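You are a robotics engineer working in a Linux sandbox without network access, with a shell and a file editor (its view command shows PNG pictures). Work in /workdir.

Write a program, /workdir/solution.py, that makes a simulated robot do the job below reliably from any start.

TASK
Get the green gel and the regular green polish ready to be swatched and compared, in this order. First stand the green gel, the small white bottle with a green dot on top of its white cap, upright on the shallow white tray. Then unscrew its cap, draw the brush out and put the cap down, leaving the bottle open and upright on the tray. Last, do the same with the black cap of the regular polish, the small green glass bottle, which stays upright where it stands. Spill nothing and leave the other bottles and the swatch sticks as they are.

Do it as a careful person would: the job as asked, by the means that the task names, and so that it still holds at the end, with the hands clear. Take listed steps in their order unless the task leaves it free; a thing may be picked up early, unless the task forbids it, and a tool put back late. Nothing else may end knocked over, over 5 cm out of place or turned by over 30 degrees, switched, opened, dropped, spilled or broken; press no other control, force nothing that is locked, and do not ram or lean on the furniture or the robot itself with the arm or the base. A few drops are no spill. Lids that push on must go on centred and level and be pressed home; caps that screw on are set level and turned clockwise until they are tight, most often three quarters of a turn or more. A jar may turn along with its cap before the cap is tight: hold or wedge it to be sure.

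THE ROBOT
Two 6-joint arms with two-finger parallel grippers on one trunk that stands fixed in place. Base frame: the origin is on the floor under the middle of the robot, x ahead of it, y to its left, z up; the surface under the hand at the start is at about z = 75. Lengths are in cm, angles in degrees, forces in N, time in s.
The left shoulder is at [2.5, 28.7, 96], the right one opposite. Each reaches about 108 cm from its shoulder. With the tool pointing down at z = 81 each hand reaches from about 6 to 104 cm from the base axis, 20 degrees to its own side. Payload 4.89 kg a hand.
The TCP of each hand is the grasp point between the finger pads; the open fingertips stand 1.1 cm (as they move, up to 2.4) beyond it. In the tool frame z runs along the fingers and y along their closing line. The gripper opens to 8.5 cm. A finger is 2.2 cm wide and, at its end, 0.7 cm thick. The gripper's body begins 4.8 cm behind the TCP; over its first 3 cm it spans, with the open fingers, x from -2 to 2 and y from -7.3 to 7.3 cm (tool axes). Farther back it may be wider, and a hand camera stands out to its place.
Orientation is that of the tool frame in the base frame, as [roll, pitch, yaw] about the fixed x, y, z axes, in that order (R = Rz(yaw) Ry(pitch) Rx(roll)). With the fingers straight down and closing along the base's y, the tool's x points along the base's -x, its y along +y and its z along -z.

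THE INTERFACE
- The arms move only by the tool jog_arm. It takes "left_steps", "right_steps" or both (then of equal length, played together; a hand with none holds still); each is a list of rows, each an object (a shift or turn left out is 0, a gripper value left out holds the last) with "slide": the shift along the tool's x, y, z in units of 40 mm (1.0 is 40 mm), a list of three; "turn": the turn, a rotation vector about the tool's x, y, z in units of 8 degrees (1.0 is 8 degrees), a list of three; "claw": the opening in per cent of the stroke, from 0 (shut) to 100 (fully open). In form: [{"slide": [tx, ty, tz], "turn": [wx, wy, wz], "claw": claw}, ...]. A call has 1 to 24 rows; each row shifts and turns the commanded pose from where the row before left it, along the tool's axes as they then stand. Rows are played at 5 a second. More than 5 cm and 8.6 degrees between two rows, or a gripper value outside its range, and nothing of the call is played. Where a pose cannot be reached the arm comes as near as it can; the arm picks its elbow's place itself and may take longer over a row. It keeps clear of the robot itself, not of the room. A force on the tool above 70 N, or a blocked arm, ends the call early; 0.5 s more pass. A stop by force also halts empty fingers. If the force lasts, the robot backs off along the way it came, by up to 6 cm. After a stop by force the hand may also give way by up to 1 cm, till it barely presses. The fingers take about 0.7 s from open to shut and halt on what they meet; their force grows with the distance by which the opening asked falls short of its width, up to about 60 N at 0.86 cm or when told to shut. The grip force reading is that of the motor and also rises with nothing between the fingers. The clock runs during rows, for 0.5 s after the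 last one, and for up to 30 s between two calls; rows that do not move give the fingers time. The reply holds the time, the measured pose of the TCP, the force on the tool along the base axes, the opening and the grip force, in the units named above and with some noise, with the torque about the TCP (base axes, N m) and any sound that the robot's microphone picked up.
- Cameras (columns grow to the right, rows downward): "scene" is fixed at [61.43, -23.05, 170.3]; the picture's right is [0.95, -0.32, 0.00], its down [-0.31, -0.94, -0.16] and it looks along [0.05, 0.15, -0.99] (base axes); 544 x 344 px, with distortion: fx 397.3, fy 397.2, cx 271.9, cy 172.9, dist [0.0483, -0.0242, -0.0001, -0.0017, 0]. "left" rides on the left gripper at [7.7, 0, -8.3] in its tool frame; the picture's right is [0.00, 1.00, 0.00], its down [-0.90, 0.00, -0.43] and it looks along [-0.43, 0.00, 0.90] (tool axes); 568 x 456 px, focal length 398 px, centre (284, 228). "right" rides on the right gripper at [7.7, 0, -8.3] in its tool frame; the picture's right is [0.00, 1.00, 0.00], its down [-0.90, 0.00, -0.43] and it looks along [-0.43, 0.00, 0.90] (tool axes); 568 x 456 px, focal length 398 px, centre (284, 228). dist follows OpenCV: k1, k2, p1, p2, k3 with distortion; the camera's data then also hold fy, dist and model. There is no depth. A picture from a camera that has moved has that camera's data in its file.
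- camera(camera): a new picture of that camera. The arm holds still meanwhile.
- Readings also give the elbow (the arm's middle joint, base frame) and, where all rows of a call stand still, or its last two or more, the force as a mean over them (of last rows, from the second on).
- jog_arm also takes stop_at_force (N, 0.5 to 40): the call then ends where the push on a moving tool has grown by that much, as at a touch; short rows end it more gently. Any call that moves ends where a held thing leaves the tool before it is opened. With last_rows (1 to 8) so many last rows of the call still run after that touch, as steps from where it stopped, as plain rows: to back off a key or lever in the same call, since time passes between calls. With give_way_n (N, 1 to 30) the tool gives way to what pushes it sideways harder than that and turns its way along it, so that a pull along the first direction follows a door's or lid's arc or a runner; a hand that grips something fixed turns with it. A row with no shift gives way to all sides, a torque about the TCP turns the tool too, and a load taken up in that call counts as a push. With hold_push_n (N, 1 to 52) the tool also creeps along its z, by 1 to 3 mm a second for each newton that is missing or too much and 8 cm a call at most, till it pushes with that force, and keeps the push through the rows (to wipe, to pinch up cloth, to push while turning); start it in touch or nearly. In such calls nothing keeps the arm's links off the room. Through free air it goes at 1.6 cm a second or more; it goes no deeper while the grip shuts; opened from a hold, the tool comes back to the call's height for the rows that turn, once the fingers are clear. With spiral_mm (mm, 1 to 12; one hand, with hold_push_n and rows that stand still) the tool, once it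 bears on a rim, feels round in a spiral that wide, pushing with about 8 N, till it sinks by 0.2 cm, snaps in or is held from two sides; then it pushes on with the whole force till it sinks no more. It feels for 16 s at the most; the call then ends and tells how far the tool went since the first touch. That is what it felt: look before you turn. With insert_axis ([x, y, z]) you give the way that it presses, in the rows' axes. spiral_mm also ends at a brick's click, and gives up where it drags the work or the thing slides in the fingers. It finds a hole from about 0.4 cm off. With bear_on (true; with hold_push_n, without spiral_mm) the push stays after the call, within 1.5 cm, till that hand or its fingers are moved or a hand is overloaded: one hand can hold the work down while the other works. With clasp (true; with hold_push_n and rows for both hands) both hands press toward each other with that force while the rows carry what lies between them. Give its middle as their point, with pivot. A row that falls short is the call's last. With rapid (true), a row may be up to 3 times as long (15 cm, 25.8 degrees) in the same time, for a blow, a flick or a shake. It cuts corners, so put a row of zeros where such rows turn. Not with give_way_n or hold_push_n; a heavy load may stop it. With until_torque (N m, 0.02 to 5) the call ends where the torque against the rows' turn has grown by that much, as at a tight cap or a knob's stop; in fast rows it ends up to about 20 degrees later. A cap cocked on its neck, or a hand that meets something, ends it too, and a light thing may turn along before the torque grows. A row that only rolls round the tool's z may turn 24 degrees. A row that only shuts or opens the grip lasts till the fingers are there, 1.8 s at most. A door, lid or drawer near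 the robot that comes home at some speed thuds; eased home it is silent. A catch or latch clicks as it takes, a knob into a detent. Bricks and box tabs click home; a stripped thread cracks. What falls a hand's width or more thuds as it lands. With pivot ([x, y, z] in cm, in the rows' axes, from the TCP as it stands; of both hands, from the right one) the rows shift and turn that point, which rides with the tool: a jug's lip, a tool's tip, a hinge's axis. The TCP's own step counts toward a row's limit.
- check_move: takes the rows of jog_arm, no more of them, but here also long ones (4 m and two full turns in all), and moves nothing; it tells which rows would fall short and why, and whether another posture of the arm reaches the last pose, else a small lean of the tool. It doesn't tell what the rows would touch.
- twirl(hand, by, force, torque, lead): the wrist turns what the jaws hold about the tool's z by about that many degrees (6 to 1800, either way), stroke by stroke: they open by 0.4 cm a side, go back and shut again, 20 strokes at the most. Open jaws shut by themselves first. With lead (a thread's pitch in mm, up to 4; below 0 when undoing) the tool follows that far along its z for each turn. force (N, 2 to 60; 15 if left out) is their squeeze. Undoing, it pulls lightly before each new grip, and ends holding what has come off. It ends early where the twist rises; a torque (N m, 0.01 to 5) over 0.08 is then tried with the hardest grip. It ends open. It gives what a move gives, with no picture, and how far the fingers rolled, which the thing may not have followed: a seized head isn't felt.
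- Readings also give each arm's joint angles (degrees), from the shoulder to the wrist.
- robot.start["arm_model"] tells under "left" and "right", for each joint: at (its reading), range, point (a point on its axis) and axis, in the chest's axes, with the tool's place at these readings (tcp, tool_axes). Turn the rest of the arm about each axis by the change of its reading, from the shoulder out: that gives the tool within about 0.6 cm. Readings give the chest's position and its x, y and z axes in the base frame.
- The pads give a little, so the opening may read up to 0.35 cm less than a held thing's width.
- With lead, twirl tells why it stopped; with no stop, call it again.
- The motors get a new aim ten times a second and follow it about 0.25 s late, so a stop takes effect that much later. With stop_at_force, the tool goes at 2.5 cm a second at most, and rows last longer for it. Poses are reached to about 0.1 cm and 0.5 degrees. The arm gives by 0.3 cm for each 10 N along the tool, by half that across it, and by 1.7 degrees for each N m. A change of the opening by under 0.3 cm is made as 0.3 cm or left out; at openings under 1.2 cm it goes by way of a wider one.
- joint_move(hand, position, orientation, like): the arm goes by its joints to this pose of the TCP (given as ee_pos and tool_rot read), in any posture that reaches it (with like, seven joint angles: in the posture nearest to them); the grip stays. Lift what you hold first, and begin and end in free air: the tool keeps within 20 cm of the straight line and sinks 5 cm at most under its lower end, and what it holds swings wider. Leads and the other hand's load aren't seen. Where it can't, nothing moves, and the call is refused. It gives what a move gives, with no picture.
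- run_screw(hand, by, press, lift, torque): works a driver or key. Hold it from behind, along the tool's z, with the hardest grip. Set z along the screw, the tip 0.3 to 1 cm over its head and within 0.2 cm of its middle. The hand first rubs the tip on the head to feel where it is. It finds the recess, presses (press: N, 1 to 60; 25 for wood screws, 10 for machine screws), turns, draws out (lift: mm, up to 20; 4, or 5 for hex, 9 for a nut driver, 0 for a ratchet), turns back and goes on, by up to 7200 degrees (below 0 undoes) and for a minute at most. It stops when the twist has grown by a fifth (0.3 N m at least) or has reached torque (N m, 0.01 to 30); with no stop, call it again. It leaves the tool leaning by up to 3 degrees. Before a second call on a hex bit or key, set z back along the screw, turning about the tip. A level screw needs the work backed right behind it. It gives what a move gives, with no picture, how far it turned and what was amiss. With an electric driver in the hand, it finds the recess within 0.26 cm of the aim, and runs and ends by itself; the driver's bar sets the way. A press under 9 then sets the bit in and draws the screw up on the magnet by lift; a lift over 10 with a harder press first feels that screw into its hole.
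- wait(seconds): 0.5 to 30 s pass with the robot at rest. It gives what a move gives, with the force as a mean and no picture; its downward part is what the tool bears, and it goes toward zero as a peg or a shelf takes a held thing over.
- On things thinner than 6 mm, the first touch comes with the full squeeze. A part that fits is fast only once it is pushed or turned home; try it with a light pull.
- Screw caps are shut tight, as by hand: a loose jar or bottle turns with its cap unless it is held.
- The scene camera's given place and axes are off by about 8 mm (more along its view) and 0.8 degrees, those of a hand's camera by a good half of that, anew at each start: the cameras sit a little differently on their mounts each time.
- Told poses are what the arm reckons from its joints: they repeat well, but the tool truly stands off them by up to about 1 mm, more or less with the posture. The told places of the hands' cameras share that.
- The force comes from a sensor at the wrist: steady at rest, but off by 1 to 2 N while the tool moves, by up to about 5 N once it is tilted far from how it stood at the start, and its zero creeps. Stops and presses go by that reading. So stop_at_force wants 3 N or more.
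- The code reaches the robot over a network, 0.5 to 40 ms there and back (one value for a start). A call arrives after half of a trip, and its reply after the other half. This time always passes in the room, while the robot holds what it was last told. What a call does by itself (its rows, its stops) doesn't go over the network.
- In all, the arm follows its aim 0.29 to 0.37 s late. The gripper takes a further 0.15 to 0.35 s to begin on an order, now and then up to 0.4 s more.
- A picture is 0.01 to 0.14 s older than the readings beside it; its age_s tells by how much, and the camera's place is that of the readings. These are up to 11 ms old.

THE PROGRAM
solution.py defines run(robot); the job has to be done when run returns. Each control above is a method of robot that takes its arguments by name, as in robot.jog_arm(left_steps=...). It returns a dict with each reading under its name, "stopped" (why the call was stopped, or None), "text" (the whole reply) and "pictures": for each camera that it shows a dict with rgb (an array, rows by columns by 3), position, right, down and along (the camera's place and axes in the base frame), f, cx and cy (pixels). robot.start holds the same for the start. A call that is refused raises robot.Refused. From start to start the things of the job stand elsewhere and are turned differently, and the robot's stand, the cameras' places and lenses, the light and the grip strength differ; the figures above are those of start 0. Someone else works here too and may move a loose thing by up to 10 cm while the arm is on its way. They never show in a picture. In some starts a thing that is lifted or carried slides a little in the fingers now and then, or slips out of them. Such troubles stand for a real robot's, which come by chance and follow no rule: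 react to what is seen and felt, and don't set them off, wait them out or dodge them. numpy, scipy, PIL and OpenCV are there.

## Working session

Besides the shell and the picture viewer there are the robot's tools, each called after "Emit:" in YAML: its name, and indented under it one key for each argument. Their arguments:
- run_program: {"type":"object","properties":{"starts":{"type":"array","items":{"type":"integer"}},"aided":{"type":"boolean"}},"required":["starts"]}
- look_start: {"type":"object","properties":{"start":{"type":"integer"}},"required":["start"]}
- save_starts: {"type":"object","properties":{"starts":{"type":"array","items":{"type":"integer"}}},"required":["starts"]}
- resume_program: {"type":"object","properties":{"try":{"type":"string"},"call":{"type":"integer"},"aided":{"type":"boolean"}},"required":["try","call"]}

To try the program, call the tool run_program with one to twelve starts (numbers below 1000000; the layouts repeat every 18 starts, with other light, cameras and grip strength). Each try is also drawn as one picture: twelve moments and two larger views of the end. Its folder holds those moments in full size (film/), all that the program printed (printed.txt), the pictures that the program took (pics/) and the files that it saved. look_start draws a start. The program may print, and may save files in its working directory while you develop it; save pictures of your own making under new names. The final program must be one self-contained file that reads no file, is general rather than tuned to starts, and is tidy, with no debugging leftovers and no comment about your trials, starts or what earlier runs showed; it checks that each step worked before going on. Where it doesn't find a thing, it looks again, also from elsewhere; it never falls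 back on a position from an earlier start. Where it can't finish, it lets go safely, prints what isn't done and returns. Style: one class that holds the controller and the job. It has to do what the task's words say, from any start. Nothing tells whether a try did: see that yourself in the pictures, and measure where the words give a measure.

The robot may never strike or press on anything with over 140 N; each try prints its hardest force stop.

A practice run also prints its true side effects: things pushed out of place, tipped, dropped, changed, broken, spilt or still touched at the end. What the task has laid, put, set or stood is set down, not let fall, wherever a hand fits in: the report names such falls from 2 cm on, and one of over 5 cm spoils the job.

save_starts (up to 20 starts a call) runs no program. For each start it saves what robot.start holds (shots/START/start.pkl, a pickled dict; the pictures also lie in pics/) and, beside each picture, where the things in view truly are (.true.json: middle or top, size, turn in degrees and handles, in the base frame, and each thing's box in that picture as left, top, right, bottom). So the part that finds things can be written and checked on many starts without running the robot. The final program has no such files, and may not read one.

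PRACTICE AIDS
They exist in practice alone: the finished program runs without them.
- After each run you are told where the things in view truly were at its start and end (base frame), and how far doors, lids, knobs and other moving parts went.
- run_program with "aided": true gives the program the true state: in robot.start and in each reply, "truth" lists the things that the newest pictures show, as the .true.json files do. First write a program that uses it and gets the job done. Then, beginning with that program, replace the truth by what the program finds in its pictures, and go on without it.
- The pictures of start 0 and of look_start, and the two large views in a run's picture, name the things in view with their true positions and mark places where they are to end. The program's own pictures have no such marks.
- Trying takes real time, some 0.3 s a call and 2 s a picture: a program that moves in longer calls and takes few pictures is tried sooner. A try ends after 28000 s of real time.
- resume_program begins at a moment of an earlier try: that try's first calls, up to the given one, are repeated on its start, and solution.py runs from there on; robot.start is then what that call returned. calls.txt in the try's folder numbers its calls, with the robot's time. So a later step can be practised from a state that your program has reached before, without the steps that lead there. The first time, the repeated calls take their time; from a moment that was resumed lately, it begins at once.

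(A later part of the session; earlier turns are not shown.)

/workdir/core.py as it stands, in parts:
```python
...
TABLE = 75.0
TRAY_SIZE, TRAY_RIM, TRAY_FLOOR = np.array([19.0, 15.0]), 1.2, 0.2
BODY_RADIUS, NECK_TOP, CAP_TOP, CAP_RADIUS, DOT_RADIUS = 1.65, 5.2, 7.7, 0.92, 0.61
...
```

```bash
cd /workdir && cat dev/mk.sh dev/hooks.py dev/vis.py dev/t3.py dev/sheet.py; ls dev runs; nproc; free -g
```

```text
#!/bin/bash
cd /workdir; cp core.py solution.py
if [ "$1" = hooks ]; then echo "EXTRA = '${2}'.split()" >> solution.py; cat dev/hooks.py >> solution.py; fi
python3 -m py_compile solution.py


# ---- dev hooks
import functools, pickle, time, traceback
_Base = NailJob
LOG = open("log.txt", "w")
def _fmt(v):
    if isinstance(v, np.ndarray): return str(np.round(v, 2).tolist()) if v.size < 7 else "arr"
    if isinstance(v, dict): return "{..}"
    if isinstance(v, (tuple, list)): return "(" + ",".join(_fmt(x) for x in v[:4]) + ")"
    if isinstance(v, (float, np.floating)): return f"{v:.2f}"
    return str(v)
def _log(*a):
    print(*a, file=LOG, flush=True)
class _Spy:
    def __init__(s, r): s.r = r; s.start = r.start; s.Refused = r.Refused; s.n = 0; s.truth = {}
    def __getattr__(s, name):
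        def call(**k):
            out = getattr(s.r, name)(**k); s.n += 1
            extra = [l for l in out["text"].split("\n") if not l.startswith(("left_", "right_", "chest", "time", "taken", "left joints", "right joints", "every row"))]
            if extra or out["stopped"]: _log(f"   #{s.n} !! {name} t={out.get('time')}", out["stopped"], extra)
            if name == "camera": _log(f"   #{s.n} pic {k['camera']}")
            for t in out.get("truth", []):
                key = t["name"]
                if key == "brush cap" and (t["centre"][0] > 76 or t.get("tilt", 0) < 5): continue
                if key in ("green gel bottle", "white swatch tray", "green polish bottle", "brush cap"):
                    val = (t["centre"], t.get("yaw"), t.get("tilt"))
                    if key == "brush cap": key += str(round(t["centre"][1] / 8))
                    old = s.truth.get(key)
                    if old is None or np.linalg.norm(np.subtract(old[0], val[0])) > 0.15 or abs(old[2] - val[2]) > 2:
                        s.truth[key] = val; _log(f"   #{s.n} TRUE {t['name']} {val}")
            return out
        return call
def _wrap(name):
    f = getattr(_Base, name)
    @functools.wraps(f)
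    def g(self, *a, **k):
        t = time.time(); r = f(self, *a, **k)
        _log(f"#{self.robot.n} t={self.state['time']} {name}{_fmt(a)} -> {_fmt(r)} [{time.time()-t:.0f}s]", {n: _fmt(v) for n, v in self.foot.items()} if name in ("pinpoint", "search", "survey", "still_there") else "",
             _fmt(self.tray) if "tray" in name else "", (self.gap(a[0]), _fmt(self.force(a[0]))) if name in ("grip", "pull_force") else "")
        return r
    setattr(_Base, name, g)
for _n in "survey check_tray search pinpoint fit_sightings still_there plan_pick pick_gel carry_gel plan_opening take_hold grip pull_force plan_laying lay_cap open_bottle".split() + EXTRA:
    if hasattr(_Base, _n): _wrap(_n)
def run(robot):
    job = _Base(_Spy(robot))
    try: job.run()
    finally:
        _log("mounts", _fmt(job.mount["left"]), _fmt(job.mount["right"]))
        pickle.dump({k: v for k, v in job.__dict__.items() if k not in ("robot", "sightings", "state")}, open("job.pkl", "wb"))
import cv2, numpy as np
from scipy import ndimage
TABLE=75.0; CELL=0.5
GX=np.arange(30,125,CELL); GY=np.arange(-80,80,CELL)
DOT_RADIUS=0.62
TRAY=(19.0,15.0); TRAY_RIM=1.2
class V:
    @staticmethod
    def project(view, points):
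        local = (points - view["origin"]) @ view["axes"]
        depth = np.maximum(local[..., 2], 1e-3)
        x, y = local[..., 0] / depth, local[..., 1] / depth
        k1, k2, p1, p2, k3 = view["dist"]
        r2 = np.minimum(x * x + y * y, 1.5)
        radial = 1 + r2 * (k1 + r2 * (k2 + r2 * k3))
        u = x * radial + 2 * p1 * x * y + p2 * (r2 + 2 * x * x)
        v = y * radial + p1 * (r2 + 2 * y * y) + 2 * p2 * x * y
        return np.stack([u, v], -1) * view["focal"] + view["centre"]
    @staticmethod
    def cast(view, pixels, height):
        flat = (np.asarray(pixels, float) - view["centre"]) / view["focal"]
        flat = cv2.undistortPoints(flat.reshape(-1, 1, 2), np.eye(3), view["dist"]).reshape(flat.shape)
        rays = np.concatenate([flat, np.ones_like(flat[..., :1])], -1) @ view["axes"].T
        return view["origin"] + rays * (height - view["origin"][2]) / np.minimum(rays[..., 2:], -1e-3)
    def sample(self, view, points):
        pixels = np.clip(self.project(view, points), -9, 9999).astype(np.float32)
        colour = cv2.remap(view["rgb"], pixels[..., 0], pixels[..., 1], cv2.INTER_LINEAR, borderMode=cv2.BORDER_REPLICATE)
        seen = ((pixels >= 1) & (pixels <= np.array(view["rgb"].shape[1::-1]) - 2)).all(-1)
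        return colour, seen
    @staticmethod
    def lattice(xs, ys, height):
        x, y = np.meshgrid(xs, ys, indexing="ij")
        return np.stack([x, y, np.full_like(x, height)], -1)
    def dots(self, view, kind, height):
        rgb = cv2.GaussianBlur(view["rgb"], (0, 0), 0.8)
        green = (rgb[..., 1] - np.maximum(rgb[..., 0], rgb[..., 2])) / (rgb[..., 1] + 12)
        angles = np.linspace(0, 2 * np.pi, 24, endpoint=False)
        circle = np.stack([np.cos(angles), np.sin(angles), 0 * angles], -1)[None]
        found = []
        for level in (0.3, 0.18, 0.09, 0.42):
            outlines, _ = cv2.findContours((green > level).astype(np.uint8), cv2.RETR_EXTERNAL, cv2.CHAIN_APPROX_NONE)
            for outline in outlines:
                if len(outline) < 16:
                    continue
                flat = self.cast(view, outline[:, 0], height)
                shape = cv2.moments(flat[:, :2].astype(np.float32))
                if shape["m00"] < 0.3:
                    continue
                middle = np.array([shape["m10"] / shape["m00"], shape["m01"] / shape["m00"], height])
                spread = np.linalg.norm(flat - middle, axis=1)
                radius = spread.mean()
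                if not 0.72 < radius / DOT_RADIUS < 1.25 or spread.std() > 0.12 * radius:
                    continue
                inner, _ = self.sample(view, middle + 0.5 * radius * circle)
                ring, seen = self.sample(view, middle + (radius + 0.15) * circle)
                lightness = np.median(ring[..., 2]) / np.median(inner[..., 1])
                fits = lightness > 0.55 if kind == "gel" else lightness < 0.45
                if fits and seen.all() and all(np.linalg.norm(middle - f[0]) > 1 for f in found):
                    found.append((middle,level,radius,spread.std()/radius,lightness))
        return found
    def tray_in(self, view, middle, reach, angles, cell):
        span = np.arange(-reach - 12, reach + 12 + cell / 2, cell)
        plane = self.lattice(span, span, 0.0)
        long, short = (round(side / 2 / cell) for side in TRAY)
        best = (-np.inf, None, None)
        for angle in angles:
            c, s = np.cos(np.radians(angle)), np.sin(np.radians(angle))
            points = plane @ np.array([[c, s, 0], [-s, c, 0], [0, 0, 1]]) + [middle[0], middle[1], TABLE + TRAY_RIM]
            colour, seen = self.sample(view, points)
            white = ndimage.gaussian_filter(np.log(colour.min(-1) + 10), 0.2 / cell)
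            known = seen & (colour.max(-1) > 0.35 * np.median(colour[seen][:, 1])) if seen.any() else seen
            known = ndimage.binary_erosion(known, iterations=round(0.8 / cell))
            score = 0
            for axis, (across, along) in enumerate(((long, short), (short, long))):
                shift = round(0.5 / cell)
                rise = np.roll(white, -shift, axis) - np.roll(white, shift, axis)
                rise = ndimage.uniform_filter1d(np.clip(rise / 0.25, -1, 1) * known, 2 * along - round(2 / cell), 1 - axis)
                score = score + (np.roll(rise, across, axis) - np.roll(rise, -across, axis)) / 4
            rough = np.clip(ndimage.gaussian_gradient_magnitude(white, 0.2 / cell) / cell / 0.15, 0, 1) * known
            score -= 0.5*ndimage.uniform_filter(rough, (2 * long - round(4 / cell), 2 * short - round(4 / cell)))
            score[np.abs(plane).max(-1) > reach] = -np.inf
            peak = np.unravel_index(np.argmax(score), score.shape)
            if score[peak] > best[0]:
                best = (score[peak], points[peak][:2], angle)
        return best
    def bare_in(self, view):
        points = self.lattice(GX, GY, TABLE)
        colour, seen = self.sample(view, points)
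        tone = np.log(ndimage.gaussian_filter(colour, (0.7, 0.7, 0)) + 8)
        light = tone[..., 1]
        tint = ndimage.gaussian_filter(tone[..., [0, 2]] - light[..., None], (1, 1, 0))
        edge = ndimage.gaussian_gradient_magnitude(light, 0.7) / CELL
        smooth = seen & (edge < 0.09) & (colour[..., 1] > 55)
        front = smooth & (np.abs(points[..., 0] - 63) < 9)
        if front.sum() < 400:
            return np.zeros_like(seen)
        shade = light - np.median(light[front])
        plain = smooth & (shade > -0.6) & (shade < 0.3) & (np.abs(tint - np.median(tint[front], 0)).max(-1) < 0.07)
        labels, count = ndimage.label(ndimage.binary_opening(plain, np.ones((5, 5))))
        areas = np.bincount(labels[front], minlength=count + 1) * CELL ** 2
        areas[0] = 0
        return areas[labels] > 60
def mkview(p):
    return dict(rgb=np.asarray(p['rgb'],np.float32),origin=np.array(p['position'],float),axes=np.column_stack([p['right'],p['down'],p['along']]),
      focal=np.array([p['f'],p.get('fy',p['f'])]),centre=np.array([p['cx'],p['cy']])-0.5,dist=np.array(p.get('dist',np.zeros(5)),float))
def loadview(f):
    import json
    p=json.load(open(f[:-4]+'.json')); p['rgb']=cv2.imread(f)[...,::-1]; return mkview(p)
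def truth(s):
    import json
    T={}
    for c in ['scene','left','right']:
        for t in json.load(open(f'/workdir/shots/{s%18}/pics/000_{c}.true.json'))['things']: T.setdefault(t['name'],t)
    return T
import sys,glob,pickle; sys.path.insert(0,'dev'); sys.path.insert(0,'.')
from vis import loadview
from sheet import sheet
import numpy as np,cv2,core
j=core.NailJob.__new__(core.NailJob); j.__dict__.update(pickle.load(open('runs/009_start0/job.pkl','rb')))
fs=sorted(glob.glob('runs/009_start0/pics/*.png'))[3:]
ims=[]
for f in fs[:6]:
    w=loadview(f); b=j.bare_in(w); col,seen=j.sample(w,j.lattice(core.GRID_X,core.GRID_Y,75.)); im=col[...,::-1].astype(np.uint8).copy(); im[~seen]=0; im[b,1]=200; ims.append(im)
ims.append(cv2.cvtColor(np.clip(j.bare_room*20,0,255).astype(np.uint8),cv2.COLOR_GRAY2BGR)); ims.append(cv2.cvtColor(np.clip(j.clutter_room*20,0,255).astype(np.uint8),cv2.COLOR_GRAY2BGR))
sheet(ims,'dev/a.png',4,400,238)
sheet([fs[i] for i in (8,9,10,11,14,15,16,17)],'dev/b.png',4,400,321)
cv2.imwrite('dev/s.png',np.vstack([cv2.imread('dev/a.png'),cv2.imread('dev/b.png')]))
import sys,cv2,numpy as np
def sheet(files,out,cols=3,w=568,h=456):
    ims=[]
    for f in files:
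        im=cv2.imread(f) if isinstance(f,str) else f
        k=min(w/im.shape[1],h/im.shape[0]); im=cv2.resize(im,None,fx=k,fy=k,interpolation=cv2.INTER_AREA if k<1 else cv2.INTER_CUBIC)
        c=np.zeros((h,w,3),np.uint8); c[:im.shape[0],:im.shape[1]]=im[:h,:w]
        if isinstance(f,str): cv2.putText(c,'/'.join(f.split('/')[-3::2]),(4,14),0,0.45,(0,0,255),1)
        ims.append(c)
    while len(ims)%cols: ims.append(np.zeros((h,w,3),np.uint8))
    cv2.imwrite(out,np.vstack([np.hstack(ims[i:i+cols]) for i in range(0,len(ims),cols)]))
if __name__=='__main__':
    cols=int(sys.argv[1]); w=int(sys.argv[2]); sheet(sys.argv[3:],'dev/s.png',cols,w,int(w*456/568))
dev:
a.png
a.py
b.png
base.py
hooks.py
m.py
mk.sh
s.png
scenes0.png
scenes1.png
scenes2.png
sheet.py
t1.py
t2.py
t3.py
vis.py

runs:
002_start0
003_start0
004_start0
005_start0
006_start0
007_start10
007_start11
007_start14
007_start16
009_start0
2
               total        used        free      shared  buff/cache   available
Mem:               3           0           3           0           0           3
Swap:              0           0           0
```

```bash
cd /workdir && sed -n 295,490p core.py
```

```text
        """A new picture with its camera's data, corrected for how the camera really sits."""
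        picture = self.robot.camera(camera=camera)["pictures"][camera]
        view = {"camera": camera, "rgb": np.asarray(picture["rgb"], np.float32),
                "told_origin": np.array(picture["position"], float),
                "told_axes": np.column_stack([picture["right"], picture["down"], picture["along"]]),
                "focal": np.array([picture["f"], picture.get("fy", picture["f"])]),
                "centre": np.array([picture["cx"], picture["cy"]]) - 0.5,
                "dist": np.array(picture.get("dist", np.zeros(5)), float)}
        return self.mounted(view, self.mount[camera])

    @staticmethod
    def mounted(view, mount):
        twist = Rotation.from_rotvec(mount[3:], degrees=True).as_matrix()
        return {**view, "origin": view["told_origin"] + view["told_axes"] @ mount[:3],
                "axes": view["told_axes"] @ twist}

    @staticmethod
    def project(view, points):
        local = (points - view["origin"]) @ view["axes"]
        depth = np.maximum(local[..., 2], 1e-3)
        x, y = local[..., 0] / depth, local[..., 1] / depth
        k1, k2, p1, p2, k3 = view["dist"]
        r2 = np.minimum(x * x + y * y, 1.5)
        radial = 1 + r2 * (k1 + r2 * (k2 + r2 * k3))
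        u = x * radial + 2 * p1 * x * y + p2 * (r2 + 2 * x * x)
        v = y * radial + p1 * (r2 + 2 * y * y) + 2 * p2 * x * y
        return np.stack([u, v], -1) * view["focal"] + view["centre"]

    @staticmethod
    def cast(view, pixels, height):
        """Where the rays of pixels meet a level plane."""
        flat = (np.asarray(pixels, float) - view["centre"]) / view["focal"]
        flat = cv2.undistortPoints(flat.reshape(-1, 1, 2), np.eye(3), view["dist"]).reshape(flat.shape)
        rays = np.concatenate([flat, np.ones_like(flat[..., :1])], -1) @ view["axes"].T
        return view["origin"] + rays * (height - view["origin"][2]) / np.minimum(rays[..., 2:], -1e-3)

    def sample(self, view, points):
        """The colours at a two-way array of points, and which of them lie in the picture."""
        pixels = np.clip(self.project(view, points), -9, 9999).astype(np.float32)
        colours = cv2.remap(view["rgb"], pixels[..., 0], pixels[..., 1], cv2.INTER_LINEAR,
                            borderMode=cv2.BORDER_REPLICATE)
        return colours, ((pixels >= 1) & (pixels <= np.array(view["rgb"].shape[1::-1]) - 2)).all(-1)

    @staticmethod
    def lattice(xs, ys, height):
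        x, y = np.meshgrid(xs, ys, indexing="ij")
        return np.stack([x, y, np.full_like(x, height)], -1)

    def dots_in(self, view, name, height):
        """The green dots at a height, on white caps for the gel and black ones for the polish."""
        rgb = cv2.GaussianBlur(view["rgb"], (0, 0), 0.8)
        green = (rgb[..., 1] - np.maximum(rgb[..., 0], rgb[..., 2])) / (rgb[..., 1] + 12)
        circle = np.array([self.level(angle) for angle in range(0, 360, 15)])
        rings = np.array([0.3, 0.7, 0.76, 0.82])[:, None, None] * circle
        dots = []
        for threshold in (0.3, 0.18, 0.42, 0.09):
            mask = (green > threshold).astype(np.uint8)
            for outline in cv2.findContours(mask, cv2.RETR_LIST, cv2.CHAIN_APPROX_NONE)[0]:
                if len(outline) < 16:
                    continue
                rim = self.cast(view, outline[:, 0], height)
                shape = cv2.moments((rim - rim[0])[:, :2].astype(np.float32))
                if shape["m00"] < 0.3:
                    continue
                middle = rim[0] + np.array([shape["m10"], shape["m01"], 0]) / shape["m00"]
                radii = np.linalg.norm(rim - middle, axis=1)
                if not 0.7 < radii.mean() / DOT_RADIUS < 1.3 or radii.std() > 0.12 * radii.mean():
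                    continue
                colours, seen = self.sample(view, middle + rings)
                tones = np.median(colours[..., 1], axis=1)
                contrast = tones[1:].min() / tones[0]
                fits = contrast > 0.8 if name == "gel" else contrast < 0.65
                if fits and seen.all() and all(np.linalg.norm(middle - dot) > 1 for dot in dots):
                    dots.append(middle)
        return dots

    def dot_near(self, view, name, guess, within):
        dots = [dot for dot in self.dots_in(view, name, guess[2]) if np.linalg.norm(dot - guess) < within]
        return min(dots, key=lambda dot: np.linalg.norm(dot - guess), default=None)

    def tray_in(self, view, middle, reach, turns, cell):
        """The best match of the tray's bright, plain rectangle: score (1 at most), middle, turn."""
        span = np.arange(-reach - 12, reach + 12 + cell / 2, cell)
        plane = self.lattice(span, span, 0.0)
        halves = np.round(TRAY_SIZE / 2 / cell).astype(int)
        step, corner = round(0.5 / cell), round(2 / cell)
        best = (-np.inf, None, None)
        for turn in turns:
            points = plane @ [self.level(turn), self.level(turn + 90), UP] + [*middle[:2], TABLE + TRAY_RIM]
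            colours, seen = self.sample(view, points)
            white = ndimage.gaussian_filter(np.log(colours.min(-1) + 10), 0.2 / cell)
            known = ndimage.binary_erosion(seen & (colours.max(-1) > 45), iterations=round(0.8 / cell))
            rough = np.clip(ndimage.gaussian_gradient_magnitude(white, 0.2 / cell) / cell / 0.15, 0, 1)
            score = -0.5 * ndimage.uniform_filter(rough * known, 2 * (halves - corner))
            for axis in (0, 1):
                rise = np.clip((np.roll(white, -step, axis) - np.roll(white, step, axis)) / 0.25, -1, 1)
                rise = ndimage.uniform_filter1d(rise * known, 2 * halves[1 - axis] - corner, 1 - axis)
                score += (np.roll(rise, halves[axis], axis) - np.roll(rise, -halves[axis], axis)) / 4
            score[np.abs(plane).max(-1) > reach] = -np.inf
            peak = np.unravel_index(np.argmax(score), score.shape)
            if score[peak] > best[0]:
                best = (score[peak], points[peak][:2], turn)
        return best

    def bare_in(self, view):
        """The cells of the map in which a picture shows plain table."""
        fine = [np.arange(grid[0], grid[-1] + CELL, CELL / 2) for grid in (GRID_X, GRID_Y)]
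        points = self.lattice(*fine, TABLE)
        colours, seen = self.sample(view, points)
        tone = np.log(ndimage.gaussian_filter(colours, (0.8, 0.8, 0)) + 8)
        light = tone[..., 1]
        tint = ndimage.gaussian_filter(tone[..., [0, 2]] - light[..., None], (2, 2, 0))
        edge = ndimage.gaussian_gradient_magnitude(light, 0.7) / (CELL / 2)
        smooth = seen & (edge < 0.1) & (colours[..., 1] > 45)
        smooth = ndimage.binary_opening(smooth, np.ones((13, 13)))
        front = smooth & (np.abs(points[..., 0] - 63) < 9)
        if front.sum() < 1500:
            return np.zeros_like(seen[::2, ::2])
        shade = light - np.median(light[front])
        plain = smooth & (shade > -0.6) & (shade < 0.3)
        plain &= np.abs(tint - np.median(tint[front], axis=0)).max(-1) < 0.07
        labels, count = ndimage.label(ndimage.binary_opening(plain, np.ones((9, 9))))
        areas = np.bincount(labels[front], minlength=count + 1) * (CELL / 2) ** 2
        areas[0] = 0
        return (areas[labels] > 60)[::2, ::2]

    def fit_sightings(self, sightings):
        """Fit the hand cameras' mounts and the dots' places to all sightings of dots at rest."""
        def residuals(values):
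            mounts = dict(zip(HANDS, values[:12].reshape(2, 6)))
            errors = [values[:12] / 0.3]
            for (guess, marks), dot in zip(sightings, values[12:].reshape(-1, 3)):
                errors.append([(dot[2] - guess[2]) / 0.1])
                for view, pixel in marks:
                    view = self.mounted(view, mounts[view["camera"]])
                    scale = np.linalg.norm(dot - view["origin"]) / view["focal"]
                    errors.append((self.project(view, dot) - pixel) * scale / 0.05)
            return np.concatenate(errors)

        start = np.concatenate([self.mount[hand] for hand in HANDS] + [guess for guess, _ in sightings])
        fit = least_squares(residuals, start)
        return fit.x[:12].reshape(2, 6), fit.x[-3:], np.abs(fit.fun).max()

    # ------------------------------------------------------------ finding things

    def view_from(self, hand, place, dip):
        if self.travel(hand, place, self.facing(0, dip)):
            return self.look(hand)
        return None

    def survey(self):
        """Map the front of the table with both hand cameras, and note the bottles seen there."""
        views = []
        for hand in HANDS:
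            self.grip(hand, STROKE)
            self.park(hand)
        for hand in HANDS:
            views.append(self.view_from(hand, [70, 36 * SIDE[hand], TABLE + 33], 98))
            views.append(self.view_from(hand, [68, 10 * SIDE[hand], TABLE + 32], 98))
            self.park(hand)
            views.append(self.look(hand))
        views = [view for view in views if view is not None]
        self.find_tray([self.look("scene")] + views)
        for view in views:
            for dot in self.dots_in(view, "polish", TABLE + CAP_TOP):
                self.foot["polish"] = dot - CAP_TOP * UP
        self.draw_map(np.any([self.bare_in(view) for view in views], axis=0))

    def draw_map(self, bare):
        """Keep the distances to the end of the bare table and to unknown things on it."""
        cells = self.lattice(GRID_X, GRID_Y, TABLE)
        beside_tray = self.outside_tray(cells.reshape(-1, 3)).reshape(bare.shape)
        bare = bare & (beside_tray > 0)
        if bare.sum() * CELL ** 2 < 500:
            raise RuntimeError("no bare table is to be seen")
        edge = np.where(bare.any(0), GRID_X[bare.argmax(0)], np.inf)
        edge = ndimage.minimum_filter1d(edge, round(60 / CELL))
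        known = bare | (beside_tray < 3) | (cells[..., 0] < np.minimum(edge, 60) + 3)
        for spot in [*self.foot.values(), *self.caps.values()]:
            known |= np.linalg.norm(cells[..., :2] - spot[:2], axis=-1) < 6
        clutter = ndimage.binary_opening(~known, np.ones((4, 4)))
        self.bare_room = ndimage.distance_transform_edt(np.pad(bare, 1))[1:-1, 1:-1] * CELL
        self.clutter_room = ndimage.distance_transform_edt(~clutter) * CELL

    def find_tray(self, views):
        for view in views:
            score, middle, turn = self.tray_in(view, (65, -5), 45, range(0, 180, 5), 0.5)
            if score > 0.6:
                self.tray = (middle, turn)
                self.check_tray([view for view in views if view["camera"] in HANDS], 4)
                return
        raise RuntimeError("the tray is not to be seen")

    def check_tray(self, views, reach):
        """Bring the tray's place up to date from pictures; False if none shows it."""
        middle, turn = self.tray
```

```bash
cd /workdir && sed -i 's/np.array(\[19.0, 15.0\]), 1.2, 0.2/np.array([19.0, 15.0]), 1.2, 0.3/' core.py && dev/mk.sh hooks
```

```text
(no output)
```

Emit:
run_program:
  starts: [1,2,3,4,5,6]
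  aided: true

```text
start 1: the program ran to its end; ended at 388 s after 254 calls; force stops 0; side effects: none; picture: runs/010_start1/film.png
truly, at the start (base frame, cm): green gel bottle middle [98.1, -4.6, 77.7], turned -117.0 degrees; white swatch tray middle [67.5, -1.2, 75.6], turned 46.0 degrees; green polish bottle middle [71.0, 15.0, 77.6], turned -90.0 degrees; brush cap middle [71.0, 15.0, 79.2], turned -90.0 degrees; purple swatch stick middle [87.6, -18.5, 75.3], turned -178.0 degrees; pink swatch stick middle [87.8, -12.2, 75.3], turned -179.0 degrees; orange swatch stick middle [88.2, -15.3, 75.3], turned 178.0 degrees; lint-free wipe middle [85.6, -26.6, 75.0], its own corners [[82.2, -23.7, 75.0], [82.8, -29.9, 75.0], [89.0, -29.5, 75.0], [88.4, -23.3, 75.0]], 100% lying open; lint-free wipe middle [83.9, -34.1, 75.0], its own corners [[81.1, -30.6, 75.0], [80.5, -36.8, 75.1], [86.7, -37.6, 75.0], [87.3, -31.5, 75.1]], 100% lying open; brush cap middle [87.8, 2.6, 76.0], turned -47.0 degrees; green swatch stick middle [88.1, -1.3, 75.3], turned -177.0 degrees; cleanser dispenser lid middle [98.2, -27.5, 85.0], turned to 0.0 degrees (shut 0.0, open 125.0)
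truly, at the end (base frame, cm): green gel bottle middle [68.0, -1.0, 78.0], turned -119.0 degrees; white swatch tray middle [67.5, -1.2, 75.6], turned 46.0 degrees; green polish bottle middle [70.9, 15.0, 77.6], turned -89.0 degrees; brush cap middle [63.9, 35.2, 75.9], turned 169.0 degrees; brush cap middle [63.5, -21.0, 75.9], turned 0.0 degrees
truly, parts that move: cleanser dispenser lid turns from 0 (shut) to 125 (open) degrees: 0 at the start, 0 to 0 on the way, 0 at the end; ninety-nine second button slides from 0 (shut) to 2 (open) mm: -0 at the start, -0 to -0 on the way, -0 at the end; sixty second button slides from 0 (shut) to 2 (open) mm: -0 at the start, -0 to -0 on the way, -0 at the end; thirty second button slides from 0 (shut) to 2 (open) mm: -0 at the start, -0 to -0 on the way, -0 at the end; curing lamp tray slides from 0 (shut) to 125 (open) mm: 0 at the start, 0 to 0 on the way, 0 at the end; drill switch slides from 0 (shut) to 7 (open) mm: 0 at the start, 0 to 0 on the way, 0 at the end; remover dispenser lid turns from 0 (shut) to 125 (open) degrees: 0 at the start, 0 to 0 on the way, 0 at the end; drill bit turns from 0 (shut) to 360 (open) degrees: -0 at the start, -0 to -0 on the way, -0 at the end
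done

start 2: the program ran to its end; ended at 368 s after 240 calls; force stops 0; side effects: none; picture: runs/010_start2/film.png
truly, at the start (base frame, cm): green gel bottle middle [88.1, -14.6, 77.7], turned -117.0 degrees; white swatch tray middle [54.0, -27.2, 75.6], turned -55.0 degrees; green polish bottle middle [61.0, 5.0, 77.6], turned -90.0 degrees; brush cap middle [61.0, 5.0, 79.2], turned -90.0 degrees; ninety-nine second button middle [87.5, 25.9, 84.3], slid to -0.0 (shut 0.0, open 0.2); sixty second button middle [87.5, 29.5, 84.3], slid to -0.0 (shut 0.0, open 0.2); thirty second button middle [87.5, 33.1, 84.3], slid to -0.0 (shut 0.0, open 0.2); yellow swatch stick middle [79.5, 12.6, 75.3], turned 179.0 degrees; cleanser dispenser lid middle [88.2, -37.5, 85.0], turned to 0.0 degrees (shut 0.0, open 125.0); lint-free wipe middle [75.6, -36.6, 75.0], its own corners [[72.2, -33.7, 75.0], [72.8, -39.9, 75.0], [79.0, -39.5, 75.0], [78.4, -33.3, 75.0]], 100% lying open; lint-free wipe middle [73.9, -44.1, 75.0], its own corners [[71.1, -40.6, 75.0], [70.5, -46.8, 75.1], [76.7, -47.6, 75.0], [77.3, -41.4, 75.1]], 100% lying open; gel curing lamp middle [93.0, 29.5, 79.6], turned -90.0 degrees; remover dispenser lid middle [89.2, -47.5, 85.0], turned to 0.0 degrees (shut 0.0, open 125.0); purple swatch stick middle [77.6, -28.5, 75.3], turned -178.0 degrees; curing lamp tray middle [90.7, 29.5, 76.2], slid to 0.0 (shut 0.0, open 12.5); orange swatch stick middle [78.2, -25.3, 75.3], turned 178.0 degrees
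truly, at the end (base frame, cm): green gel bottle middle [53.5, -27.4, 78.0], turned -116.0 degrees; white swatch tray middle [54.0, -27.2, 75.6], turned -55.0 degrees; green polish bottle middle [61.0, 5.0, 77.6], turned -89.0 degrees; brush cap middle [62.1, 26.8, 75.9], turned -1.0 degrees; brush cap middle [48.5, -25.9, 76.3], turned -40.0 degrees; lint-free wipe middle [73.9, -44.1, 75.0], its own corners [[71.1, -40.6, 75.0], [70.5, -46.8, 75.1], [76.7, -47.6, 75.0], [77.3, -41.4, 75.1]], 100% lying open; lint-free wipe middle [75.6, -36.6, 75.0], its own corners [[72.2, -33.7, 75.0], [72.8, -39.9, 75.0], [79.0, -39.5, 75.0], [78.4, -33.3, 75.0]], 100% lying open; thirty second button middle [87.5, 33.1, 84.3], slid to -0.0 (shut 0.0, open 0.2); purple swatch stick middle [77.6, -28.5, 75.3], turned -178.0 degrees; cleanser dispenser lid middle [88.2, -37.5, 85.0], turned to 0.0 degrees (shut 0.0, open 125.0); sixty second button middle [87.5, 29.5, 84.3], slid to -0.0 (shut 0.0, open 0.2); drill switch middle [73.5, -55.9, 77.3], slid to 0.0 (shut 0.0, open 0.7); practice tip stick middle [71.3, 55.3, 75.2], turned -90.0 degrees; orange swatch stick middle [78.2, -25.3, 75.3], turned 178.0 degrees; ninety-nine second button middle [87.5, 25.9, 84.3], slid to -0.0 (shut 0.0, open 0.2); pink swatch stick middle [77.8, -22.2, 75.3], turned -179.0 degrees
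truly, parts that move: ninety-nine second button slides from 0 (shut) to 2 (open) mm: -0 at the start, -0 to -0 on the way, -0 at the end; sixty second button slides from 0 (shut) to 2 (open) mm: -0 at the start, -0 to -0 on the way, -0 at the end; thirty second button slides from 0 (shut) to 2 (open) mm: -0 at the start, -0 to -0 on the way, -0 at the end; cleanser dispenser lid turns from 0 (shut) to 125 (open) degrees: 0 at the start, 0 to 0 on the way, 0 at the end; remover dispenser lid turns from 0 (shut) to 125 (open) degrees: 0 at the start, 0 to 0 on the way, 0 at the end; curing lamp tray slides from 0 (shut) to 125 (open) mm: 0 at the start, 0 to 0 on the way, 0 at the end; drill switch slides from 0 (shut) to 7 (open) mm: 0 at the start, 0 to 0 on the way, 0 at the end; dryer fan turns from 0 (shut) to 360 (open) degrees: -0 at the start, -0 to -0 on the way, -0 at the end
not done: cap lost

start 3: the program ran to its end; ended at 396 s after 249 calls; force stops 0; side effects: none; picture: runs/010_start3/film.png
truly, at the start (base frame, cm): green gel bottle middle [98.1, -4.6, 77.7], turned -117.0 degrees; white swatch tray middle [62.4, -6.3, 75.6], turned 14.0 degrees; green polish bottle middle [71.0, 15.0, 77.6], turned -90.0 degrees; brush cap middle [71.0, 15.0, 79.2], turned -90.0 degrees
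truly, at the end (base frame, cm): green gel bottle middle [63.1, -6.7, 78.0], turned -118.0 degrees; white swatch tray middle [62.4, -6.3, 75.6], turned 14.0 degrees; green polish bottle middle [71.1, 15.0, 77.6], turned -89.0 degrees; brush cap middle [63.9, 35.5, 75.9], turned -12.0 degrees; brush cap middle [68.3, -21.8, 75.9], turned -1.0 degrees
truly, parts that move: ninety-nine second button slides from 0 (shut) to 2 (open) mm: -0 at the start, -0 to -0 on the way, -0 at the end; sixty second button slides from 0 (shut) to 2 (open) mm: -0 at the start, -0 to -0 on the way, -0 at the end; thirty second button slides from 0 (shut) to 2 (open) mm: -0 at the start, -0 to -0 on the way, -0 at the end; curing lamp tray slides from 0 (shut) to 125 (open) mm: 0 at the start, 0 to 0 on the way, 0 at the end; remover dispenser lid turns from 0 (shut) to 125 (open) degrees: 0 at the start, 0 to 0 on the way, 0 at the end; cleanser dispenser lid turns from 0 (shut) to 125 (open) degrees: 0 at the start, 0 to 0 on the way, 0 at the end; drill bit turns from 0 (shut) to 360 (open) degrees: -0 at the start, -0 to -0 on the way, -0 at the end; drill switch slides from 0 (shut) to 7 (open) mm: 0 at the start, 0 to 0 on the way, 0 at the end
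done

start 4: the program ran to its end; ended at 389 s after 247 calls; force stops 0; side effects: none; picture: runs/010_start4/film.png
truly, at the start (base frame, cm): green gel bottle middle [98.1, -4.6, 77.7], turned -117.0 degrees; white swatch tray middle [62.5, -15.4, 75.6], turned -172.0 degrees; green polish bottle middle [71.0, 15.0, 77.6], turned -90.0 degrees; brush cap middle [71.0, 15.0, 79.2], turned -90.0 degrees; lint-free wipe middle [83.9, -34.1, 75.0], its own corners [[81.1, -30.6, 75.0], [80.5, -36.8, 75.1], [86.7, -37.6, 75.0], [87.3, -31.5, 75.1]], 100% lying open; drill switch middle [83.5, -45.9, 77.3], slid to 0.0 (shut 0.0, open 0.7); nail drill middle [83.5, -47.0, 76.0], turned -90.0 degrees; lint-free wipe middle [85.6, -26.6, 75.0], its own corners [[82.2, -23.7, 75.0], [82.8, -29.9, 75.0], [89.0, -29.5, 75.0], [88.4, -23.3, 75.0]], 100% lying open; cleanser dispenser lid middle [98.2, -27.5, 85.0], turned to 0.0 degrees (shut 0.0, open 125.0); remover dispenser lid middle [99.2, -37.5, 85.0], turned to 0.0 degrees (shut 0.0, open 125.0); glass brush dish middle [90.5, -41.5, 76.8], turned -90.0 degrees; purple swatch stick middle [87.6, -18.5, 75.3], turned -178.0 degrees; drill bit middle [83.5, -55.5, 76.0], turned to -0.0 degrees (shut 0.0, open 360.0); orange swatch stick middle [88.2, -15.3, 75.3], turned 178.0 degrees; buffing block middle [89.5, -51.0, 76.2], turned -86.0 degrees; cleanser dispenser middle [98.5, -27.5, 80.0], turned -90.0 degrees
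truly, at the end (base frame, cm): green gel bottle middle [62.7, -15.2, 78.0], turned -117.0 degrees; white swatch tray middle [62.5, -15.4, 75.6], turned -172.0 degrees; green polish bottle middle [70.9, 14.9, 77.6], turned -89.0 degrees; brush cap middle [60.0, 12.2, 75.9], turned 33.0 degrees
truly, parts that move: drill switch slides from 0 (shut) to 7 (open) mm: 0 at the start, 0 to 0 on the way, 0 at the end; cleanser dispenser lid turns from 0 (shut) to 125 (open) degrees: 0 at the start, 0 to 0 on the way, 0 at the end; remover dispenser lid turns from 0 (shut) to 125 (open) degrees: 0 at the start, 0 to 0 on the way, 0 at the end; drill bit turns from 0 (shut) to 360 (open) degrees: -0 at the start, -0 to -0 on the way, -0 at the end; curing lamp tray slides from 0 (shut) to 125 (open) mm: 0 at the start, 0 to 0 on the way, 0 at the end; ninety-nine second button slides from 0 (shut) to 2 (open) mm: -0 at the start, -0 to -0 on the way, -0 at the end; sixty second button slides from 0 (shut) to 2 (open) mm: -0 at the start, -0 to -0 on the way, -0 at the end; thirty second button slides from 0 (shut) to 2 (open) mm: -0 at the start, -0 to -0 on the way, -0 at the end
done

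start 5: the program ran to its end; ended at 164 s after 115 calls; force stops 0; side effects: none; picture: runs/010_start5/film.png
truly, at the start (base frame, cm): green gel bottle middle [88.1, -9.6, 77.7], turned -117.0 degrees; white swatch tray middle [58.0, -34.1, 75.6], turned 23.0 degrees; green polish bottle middle [61.0, 10.0, 77.6], turned -90.0 degrees; brush cap middle [61.0, 10.0, 79.2], turned -90.0 degrees; cleanser dispenser lid middle [88.2, -32.5, 85.0], turned to 0.0 degrees (shut 0.0, open 125.0); remover dispenser lid middle [89.2, -42.5, 85.0], turned to 0.0 degrees (shut 0.0, open 125.0); lint-free wipe middle [73.9, -39.1, 75.0], its own corners [[71.1, -35.6, 75.0], [70.5, -41.8, 75.1], [76.7, -42.6, 75.0], [77.3, -36.4, 75.1]], 100% lying open; lint-free wipe middle [75.6, -31.6, 75.0], its own corners [[72.2, -28.7, 75.0], [72.8, -34.8, 75.0], [79.0, -34.5, 75.0], [78.4, -28.3, 75.0]], 100% lying open; drill switch middle [73.5, -50.9, 77.3], slid to 0.0 (shut 0.0, open 0.7); nail drill middle [73.5, -52.0, 76.0], turned -90.0 degrees; purple swatch stick middle [77.6, -23.5, 75.3], turned -178.0 degrees; glass brush dish middle [80.5, -46.5, 76.8], turned -90.0 degrees; cleanser dispenser middle [88.6, -32.5, 80.0], turned -90.0 degrees; orange swatch stick middle [78.2, -20.3, 75.3], turned 178.0 degrees; remover dispenser middle [89.6, -42.5, 80.0], turned -90.0 degrees; yellow swatch stick middle [79.5, 17.6, 75.3], turned 179.0 degrees
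truly, at the end (base frame, cm): green gel bottle middle [58.5, -33.6, 78.0], turned -117.0 degrees; white swatch tray middle [58.0, -34.1, 75.6], turned 23.0 degrees; green polish bottle middle [61.0, 10.0, 77.6], turned -90.0 degrees; brush cap middle [58.5, -33.6, 79.6], turned -117.0 degrees; lint-free wipe middle [75.6, -31.6, 75.0], its own corners [[72.2, -28.7, 75.0], [72.8, -34.8, 75.0], [79.0, -34.5, 75.0], [78.4, -28.3, 75.0]], 100% lying open; lint-free wipe middle [73.9, -39.1, 75.0], its own corners [[71.1, -35.6, 75.0], [70.5, -41.8, 75.1], [76.7, -42.6, 75.0], [77.3, -36.4, 75.1]], 100% lying open; purple swatch stick middle [77.6, -23.5, 75.3], turned -178.0 degrees; orange swatch stick middle [78.2, -20.3, 75.3], turned 178.0 degrees; pink swatch stick middle [77.8, -17.2, 75.3], turned -179.0 degrees; drill switch middle [73.5, -50.9, 77.3], slid to 0.0 (shut 0.0, open 0.7); nail drill middle [73.5, -52.0, 76.0], turned -90.0 degrees; cleanser dispenser lid middle [88.2, -32.5, 85.0], turned to 0.0 degrees (shut 0.0, open 125.0); glass brush dish middle [80.5, -46.5, 76.8], turned -90.0 degrees; cleanser dispenser middle [88.6, -32.5, 80.0], turned -90.0 degrees; green swatch stick middle [78.1, -6.3, 75.3], turned -177.0 degrees; remover dispenser lid middle [89.2, -42.5, 85.0], turned to 0.0 degrees (shut 0.0, open 125.0)
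truly, parts that move: cleanser dispenser lid turns from 0 (shut) to 125 (open) degrees: 0 at the start, 0 to 0 on the way, 0 at the end; remover dispenser lid turns from 0 (shut) to 125 (open) degrees: 0 at the start, 0 to 0 on the way, 0 at the end; drill switch slides from 0 (shut) to 7 (open) mm: 0 at the start, 0 to 0 on the way, 0 at the end; sixty second button slides from 0 (shut) to 2 (open) mm: -0 at the start, -0 to -0 on the way, -0 at the end; thirty second button slides from 0 (shut) to 2 (open) mm: -0 at the start, -0 to -0 on the way, -0 at the end; ninety-nine second button slides from 0 (shut) to 2 (open) mm: -0 at the start, -0 to -0 on the way, -0 at the end; curing lamp tray slides from 0 (shut) to 125 (open) mm: 0 at the start, 0 to 0 on the way, 0 at the end; dryer switch turns from -12 (shut) to 12 (open) degrees: -12 at the start, -12 to -12 on the way, -12 at the end
not done: the hand gets no hold of the gel

start 6: the program ran to its end; ended at 391 s after 248 calls; force stops 0; side effects: none; picture: runs/010_start6/film.png
truly, at the start (base frame, cm): green gel bottle middle [93.1, -9.6, 77.7], turned -117.0 degrees; white swatch tray middle [59.2, -26.2, 75.6], turned -179.0 degrees; green polish bottle middle [66.0, 10.0, 77.6], turned -90.0 degrees; brush cap middle [66.0, 10.0, 79.2], turned -90.0 degrees; cleanser dispenser lid middle [93.2, -32.5, 85.0], turned to 0.0 degrees (shut 0.0, open 125.0); lint-free wipe middle [80.6, -31.6, 75.0], its own corners [[77.2, -28.7, 75.0], [77.8, -34.9, 75.0], [84.0, -34.5, 75.0], [83.4, -28.3, 75.0]], 100% lying open; purple swatch stick middle [82.6, -23.5, 75.3], turned -178.0 degrees; lint-free wipe middle [78.9, -39.1, 75.0], its own corners [[76.1, -35.6, 75.0],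 [75.5, -41.8, 75.1], [81.7, -42.6, 75.0], [82.3, -36.4, 75.1]], 100% lying open; orange swatch stick middle [83.2, -20.3, 75.3], turned 178.0 degrees; pink swatch stick middle [82.8, -17.2, 75.3], turned -179.0 degrees; remover dispenser lid middle [94.2, -42.5, 85.0], turned to 0.0 degrees (shut 0.0, open 125.0); drill switch middle [78.5, -50.9, 77.3], slid to 0.0 (shut 0.0, open 0.7); yellow swatch stick middle [84.5, 17.6, 75.3], turned 179.0 degrees; cleanser dispenser middle [93.5, -32.5, 80.0], turned -90.0 degrees; brush cap middle [94.3, -14.9, 79.3], turned -50.0 degrees; nail drill middle [78.5, -52.0, 76.0], turned -90.0 degrees
truly, at the end (base frame, cm): green gel bottle middle [58.5, -26.3, 78.0], turned -117.0 degrees; white swatch tray middle [59.2, -26.2, 75.6], turned -179.0 degrees; green polish bottle middle [65.9, 10.0, 77.6], turned -90.0 degrees; brush cap middle [57.6, 29.7, 75.9], turned 1.0 degrees; brush cap middle [58.3, -41.5, 75.9], turned -29.0 degrees; lint-free wipe middle [78.9, -39.1, 75.0], its own corners [[76.1, -35.6, 75.0], [75.5, -41.8, 75.1], [81.7, -42.6, 75.0], [82.3, -36.4, 75.1]], 100% lying open; lint-free wipe middle [80.6, -31.6, 75.0], its own corners [[77.2, -28.7, 75.0], [77.8, -34.9, 75.0], [84.0, -34.5, 75.0], [83.4, -28.3, 75.0]], 100% lying open; nail drill middle [78.5, -52.0, 76.0], turned -90.0 degrees
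truly, parts that move: cleanser dispenser lid turns from 0 (shut) to 125 (open) degrees: 0 at the start, 0 to 0 on the way, 0 at the end; remover dispenser lid turns from 0 (shut) to 125 (open) degrees: 0 at the start, 0 to 0 on the way, 0 at the end; drill switch slides from 0 (shut) to 7 (open) mm: 0 at the start, 0 to 0 on the way, 0 at the end; sixty second button slides from 0 (shut) to 2 (open) mm: -0 at the start, -0 to -0 on the way, -0 at the end; thirty second button slides from 0 (shut) to 2 (open) mm: -0 at the start, -0 to -0 on the way, -0 at the end; ninety-nine second button slides from 0 (shut) to 2 (open) mm: -0 at the start, -0 to -0 on the way, -0 at the end; dryer fan turns from 0 (shut) to 360 (open) degrees: -0 at the start, -0 to -0 on the way, -0 at the end; curing lamp tray slides from 0 (shut) to 125 (open) mm: 0 at the start, 0 to 0 on the way, 0 at the end
done
```

```bash
cd /workdir; grep -v ' pic ' runs/010_start2/log.txt | grep -v -E 'pull_force|fit_sight' | cut -c1-220 | sed -n 1,200p | grep -v "grip(.*,0) -> None.*(1.8" | head -120
```

```text
   #1 TRUE green gel bottle ([88.1, -14.6, 77.7], -117.0, 0)
   #1 TRUE white swatch tray ([54.0, -27.2, 75.6], -55.0, 0)
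   #1 TRUE green polish bottle ([61.0, 5.0, 77.6], -90.0, 0)
#2 t=2.7 grip(left,8.50) -> None [3s]   (8.5, '[0.01, 0.01, 0.05]')
#5 t=6.5 grip(right,8.50) -> None [2s]   (8.5, '[-0.01, 0.08, 0.14]')
#19 t=21.0 check_tray(({..},{..},{..},{..}),4) -> True [0s]  ([53.37, -27.18],125) 
#19 t=21.0 survey() -> None [25s] {'polish': '[60.43, 5.4, 75.0]'}  
#22 t=25.8 grip(right,8.50) -> None [1s]   (8.5, '[0.13, 0.3, 0.35]')
#24 t=28.4 search(gel) -> True [6s] {'polish': '[60.43, 5.4, 75.0]', 'gel': '[87.95, -14.18, 75.05]'}  
#24 t=28.4 plan_pick() -> (right,arr) [0s]   
#27 t=31.5 grip(right,8.50) -> None [2s]   (8.5, '[0.05, 0.36, 0.02]')
#40 t=47.2 pinpoint(right,gel,8,arr) -> True [14s] {'polish': '[60.43, 5.4, 75.0]', 'gel': '[87.95, -14.52, 75.05]'}  
#42 t=50.3 grip(right,3.60) -> None [4s]   (3.6, '[0.16, 0.39, 0.02]')
#44 t=51.7 still_there(right,gel,0.50) -> True [1s] {'polish': '[60.43, 5.4, 75.0]', 'gel': '[87.95, -14.52, 75.05]'}  
#47 t=57.0 pick_gel() -> right [35s]   
   #48 TRUE green gel bottle ([88.1, -14.6, 80.4], -117.0, 1)
   #50 TRUE green gel bottle ([74.1, -14.6, 80.4], -117.0, 1)
   #52 TRUE green gel bottle ([53.6, -27.4, 80.6], -117.0, 1)
   #56 !! jog_arm t=73.3 stopped in row 19 (right hand): the force on the tool changed by as much as was asked; the commanded pose now lies on the row's line, as far along as the tool got ["stopped in row 19 (right hand)
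   #56 TRUE green gel bottle ([53.5, -27.4, 78.0], -117.0, 1)
#58 t=75.7 grip(right,3.60) -> None [3s]   (3.64, '[-0.1, 0.58, 0.23]')
#59 t=77.7 carry_gel(right) -> True [40s]   
#62 t=81.6 grip(right,8.50) -> None [4s]   (8.47, '[0.01, 0.58, -0.28]')
#64 t=83.2 search(gel) -> True [7s] {'polish': '[60.43, 5.4, 75.0]', 'gel': '[53.6, -27.36, 75.3]'}  
#64 t=83.2 plan_opening(gel) -> (right,70,0) [0s]   
#67 t=87.0 grip(right,6.50) -> None [4s]   (6.47, '[0.22, 0.09, 0.02]')
#76 t=98.7 pinpoint(right,gel,8,arr) -> True [15s] {'polish': '[60.43, 5.4, 75.0]', 'gel': '[53.36, -27.33, 75.3]'}  
#78 t=102.4 still_there(right,gel,0.70) -> True [0s] {'polish': '[60.43, 5.4, 75.0]', 'gel': '[53.36, -27.33, 75.3]'}  
#80 t=104.1 still_there(right,gel,0.60) -> True [0s] {'polish': '[60.43, 5.4, 75.0]', 'gel': '[53.36, -27.33, 75.3]'}  
#83 t=110.3 grip(right,0) -> None [6s]   (3.15, '[-1.43, 0.7, 1.06]')
#83 t=110.3 take_hold(gel) -> (right,70,0) [39s]   
#85 t=113.1 grip(left,3.60) -> None [6s]   (3.57, '[0.58, 0.3, -0.39]')
#94 t=126.5 pinpoint(left,gel,7,arr) -> True [32s] {'polish': '[60.43, 5.4, 75.0]', 'gel': '[53.59, -27.23, 75.3]'}  
#136 t=195.5 plan_laying(left,gel) -> ([62.0, 28.0, 75.0],([62.0, 31.5, 77.82],arr),([53.5, -27.17, 90.27, -0.09, 0.03, -109.7],[53.5, -27.17, 95.27, -0.09, 0.03, -109.7],[62.0, 31.5, 95.27, -69.5, -0.0, -90.0],[62.0, 31
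   #137 TRUE brush cap ([59.5, 10.9, 92.6], 28.0, 49)
   #138 TRUE brush cap ([62.0, 27.7, 79.4], 19.0, 70)
   #141 TRUE brush cap ([62.0, 27.7, 76.5], 19.0, 70)
   #142 TRUE brush cap ([62.1, 26.8, 75.9], -1.0, 91)
#143 t=212.2 grip(left,2.40) -> None [8s]   (2.45, '[-1.55, -2.59, -2.64]')
#145 t=214.6 grip(left,4.00) -> None [6s]   (4.03, '[-1.5, -2.59, -2.65]')
#147 t=216.7 lay_cap(left,gel) -> True [52s]   
#150 t=223.6 grip(right,3.80) -> None [5s]   (3.85, '[-1.41, 0.76, 0.88]')
#152 t=226.0 grip(right,6.50) -> None [4s]   (6.54, '[-1.44, 0.75, 0.86]')
#156 t=234.5 open_bottle(gel) -> None [347s]   
#156 t=234.5 plan_opening(polish) -> (left,-80,0) [0s]   
#159 t=238.5 grip(left,6.50) -> None [3s]   (6.51, '[0.18, 0.25, -0.47]')
#168 t=250.9 pinpoint(left,polish,8,arr) -> True [17s] {'polish': '[61.03, 5.11, 75.05]', 'gel': '[53.59, -27.23, 75.3]'}  
#170 t=254.8 still_there(left,polish,0.70) -> True [0s] {'polish': '[61.03, 5.11, 75.05]', 'gel': '[53.59, -27.23, 75.3]'}  
#172 t=256.4 still_there(left,polish,0.60) -> True [0s] {'polish': '[61.03, 5.11, 75.05]', 'gel': '[53.59, -27.23, 75.3]'}  
#175 t=262.0 grip(left,0) -> None [6s]   (3.18, '[-1.33, -1.95, -2.49]')
#175 t=262.0 take_hold(polish) -> (left,-80,0) [42s]   
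#177 t=264.4 grip(right,3.60) -> None [6s]   (3.64, '[-0.01, -0.28, 0.62]')
#186 t=276.6 pinpoint(right,polish,7,arr) -> True [24s] {'polish': '[60.84, 4.94, 75.05]', 'gel': '[53.59, -27.23, 75.3]'}  
   #199 TRUE green polish bottle ([61.0, 4.9, 77.8], -90.0, 0)
   #200 TRUE green polish bottle ([61.0, 4.9, 77.6], -90.0, 0)
   #205 TRUE green polish bottle ([61.0, 4.9, 77.8], -90.0, 0)
   #206 TRUE green polish bottle ([61.0, 4.9, 77.6], -90.0, 0)
   #211 TRUE green polish bottle ([61.0, 4.9, 77.8], -90.0, 0)
   #212 TRUE green polish bottle ([61.0, 4.9, 77.6], -89.0, 0)
   #217 TRUE green polish bottle ([61.0, 4.9, 77.8], -89.0, 0)
   #218 TRUE green polish bottle ([61.0, 4.9, 77.6], -89.0, 0)
#228 t=345.6 plan_laying(right,polish) -> ([48.0, -44.0, 75.0],([46.25, -47.03, 77.82],arr),([60.88, 4.96, 90.03, -0.18, -0.13, 99.8],[60.88, 4.96, 90.03, -0.18, -0.13, 99.8],[46.25, -47.03, 90.03, 60.19, -34.75, 60.0],[
   #229 !! jog_arm t=349.2 stopped in row 12 (right hand): the held thing left the tool; the commanded pose is now the measured one ['heard: thud', 'stopped in row 12 (right hand): the held thing left the tool; the comma
   #229 TRUE brush cap ([48.5, -25.9, 76.3], -40.0, 91)
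#230 t=350.5 lay_cap(right,polish) -> False [16s]   
#233 t=357.3 grip(left,3.80) -> None [6s]   (3.74, '[-1.88, -2.65, -2.42]')
#235 t=359.7 grip(left,6.50) -> None [5s]   (6.47, '[-1.87, -2.64, -2.42]')
mounts [0.17, -0.01, 0.01, -0.01, 0.06, 0.0] [-0.39, 0.18, -0.01, -0.05, -0.13, -0.0]
```

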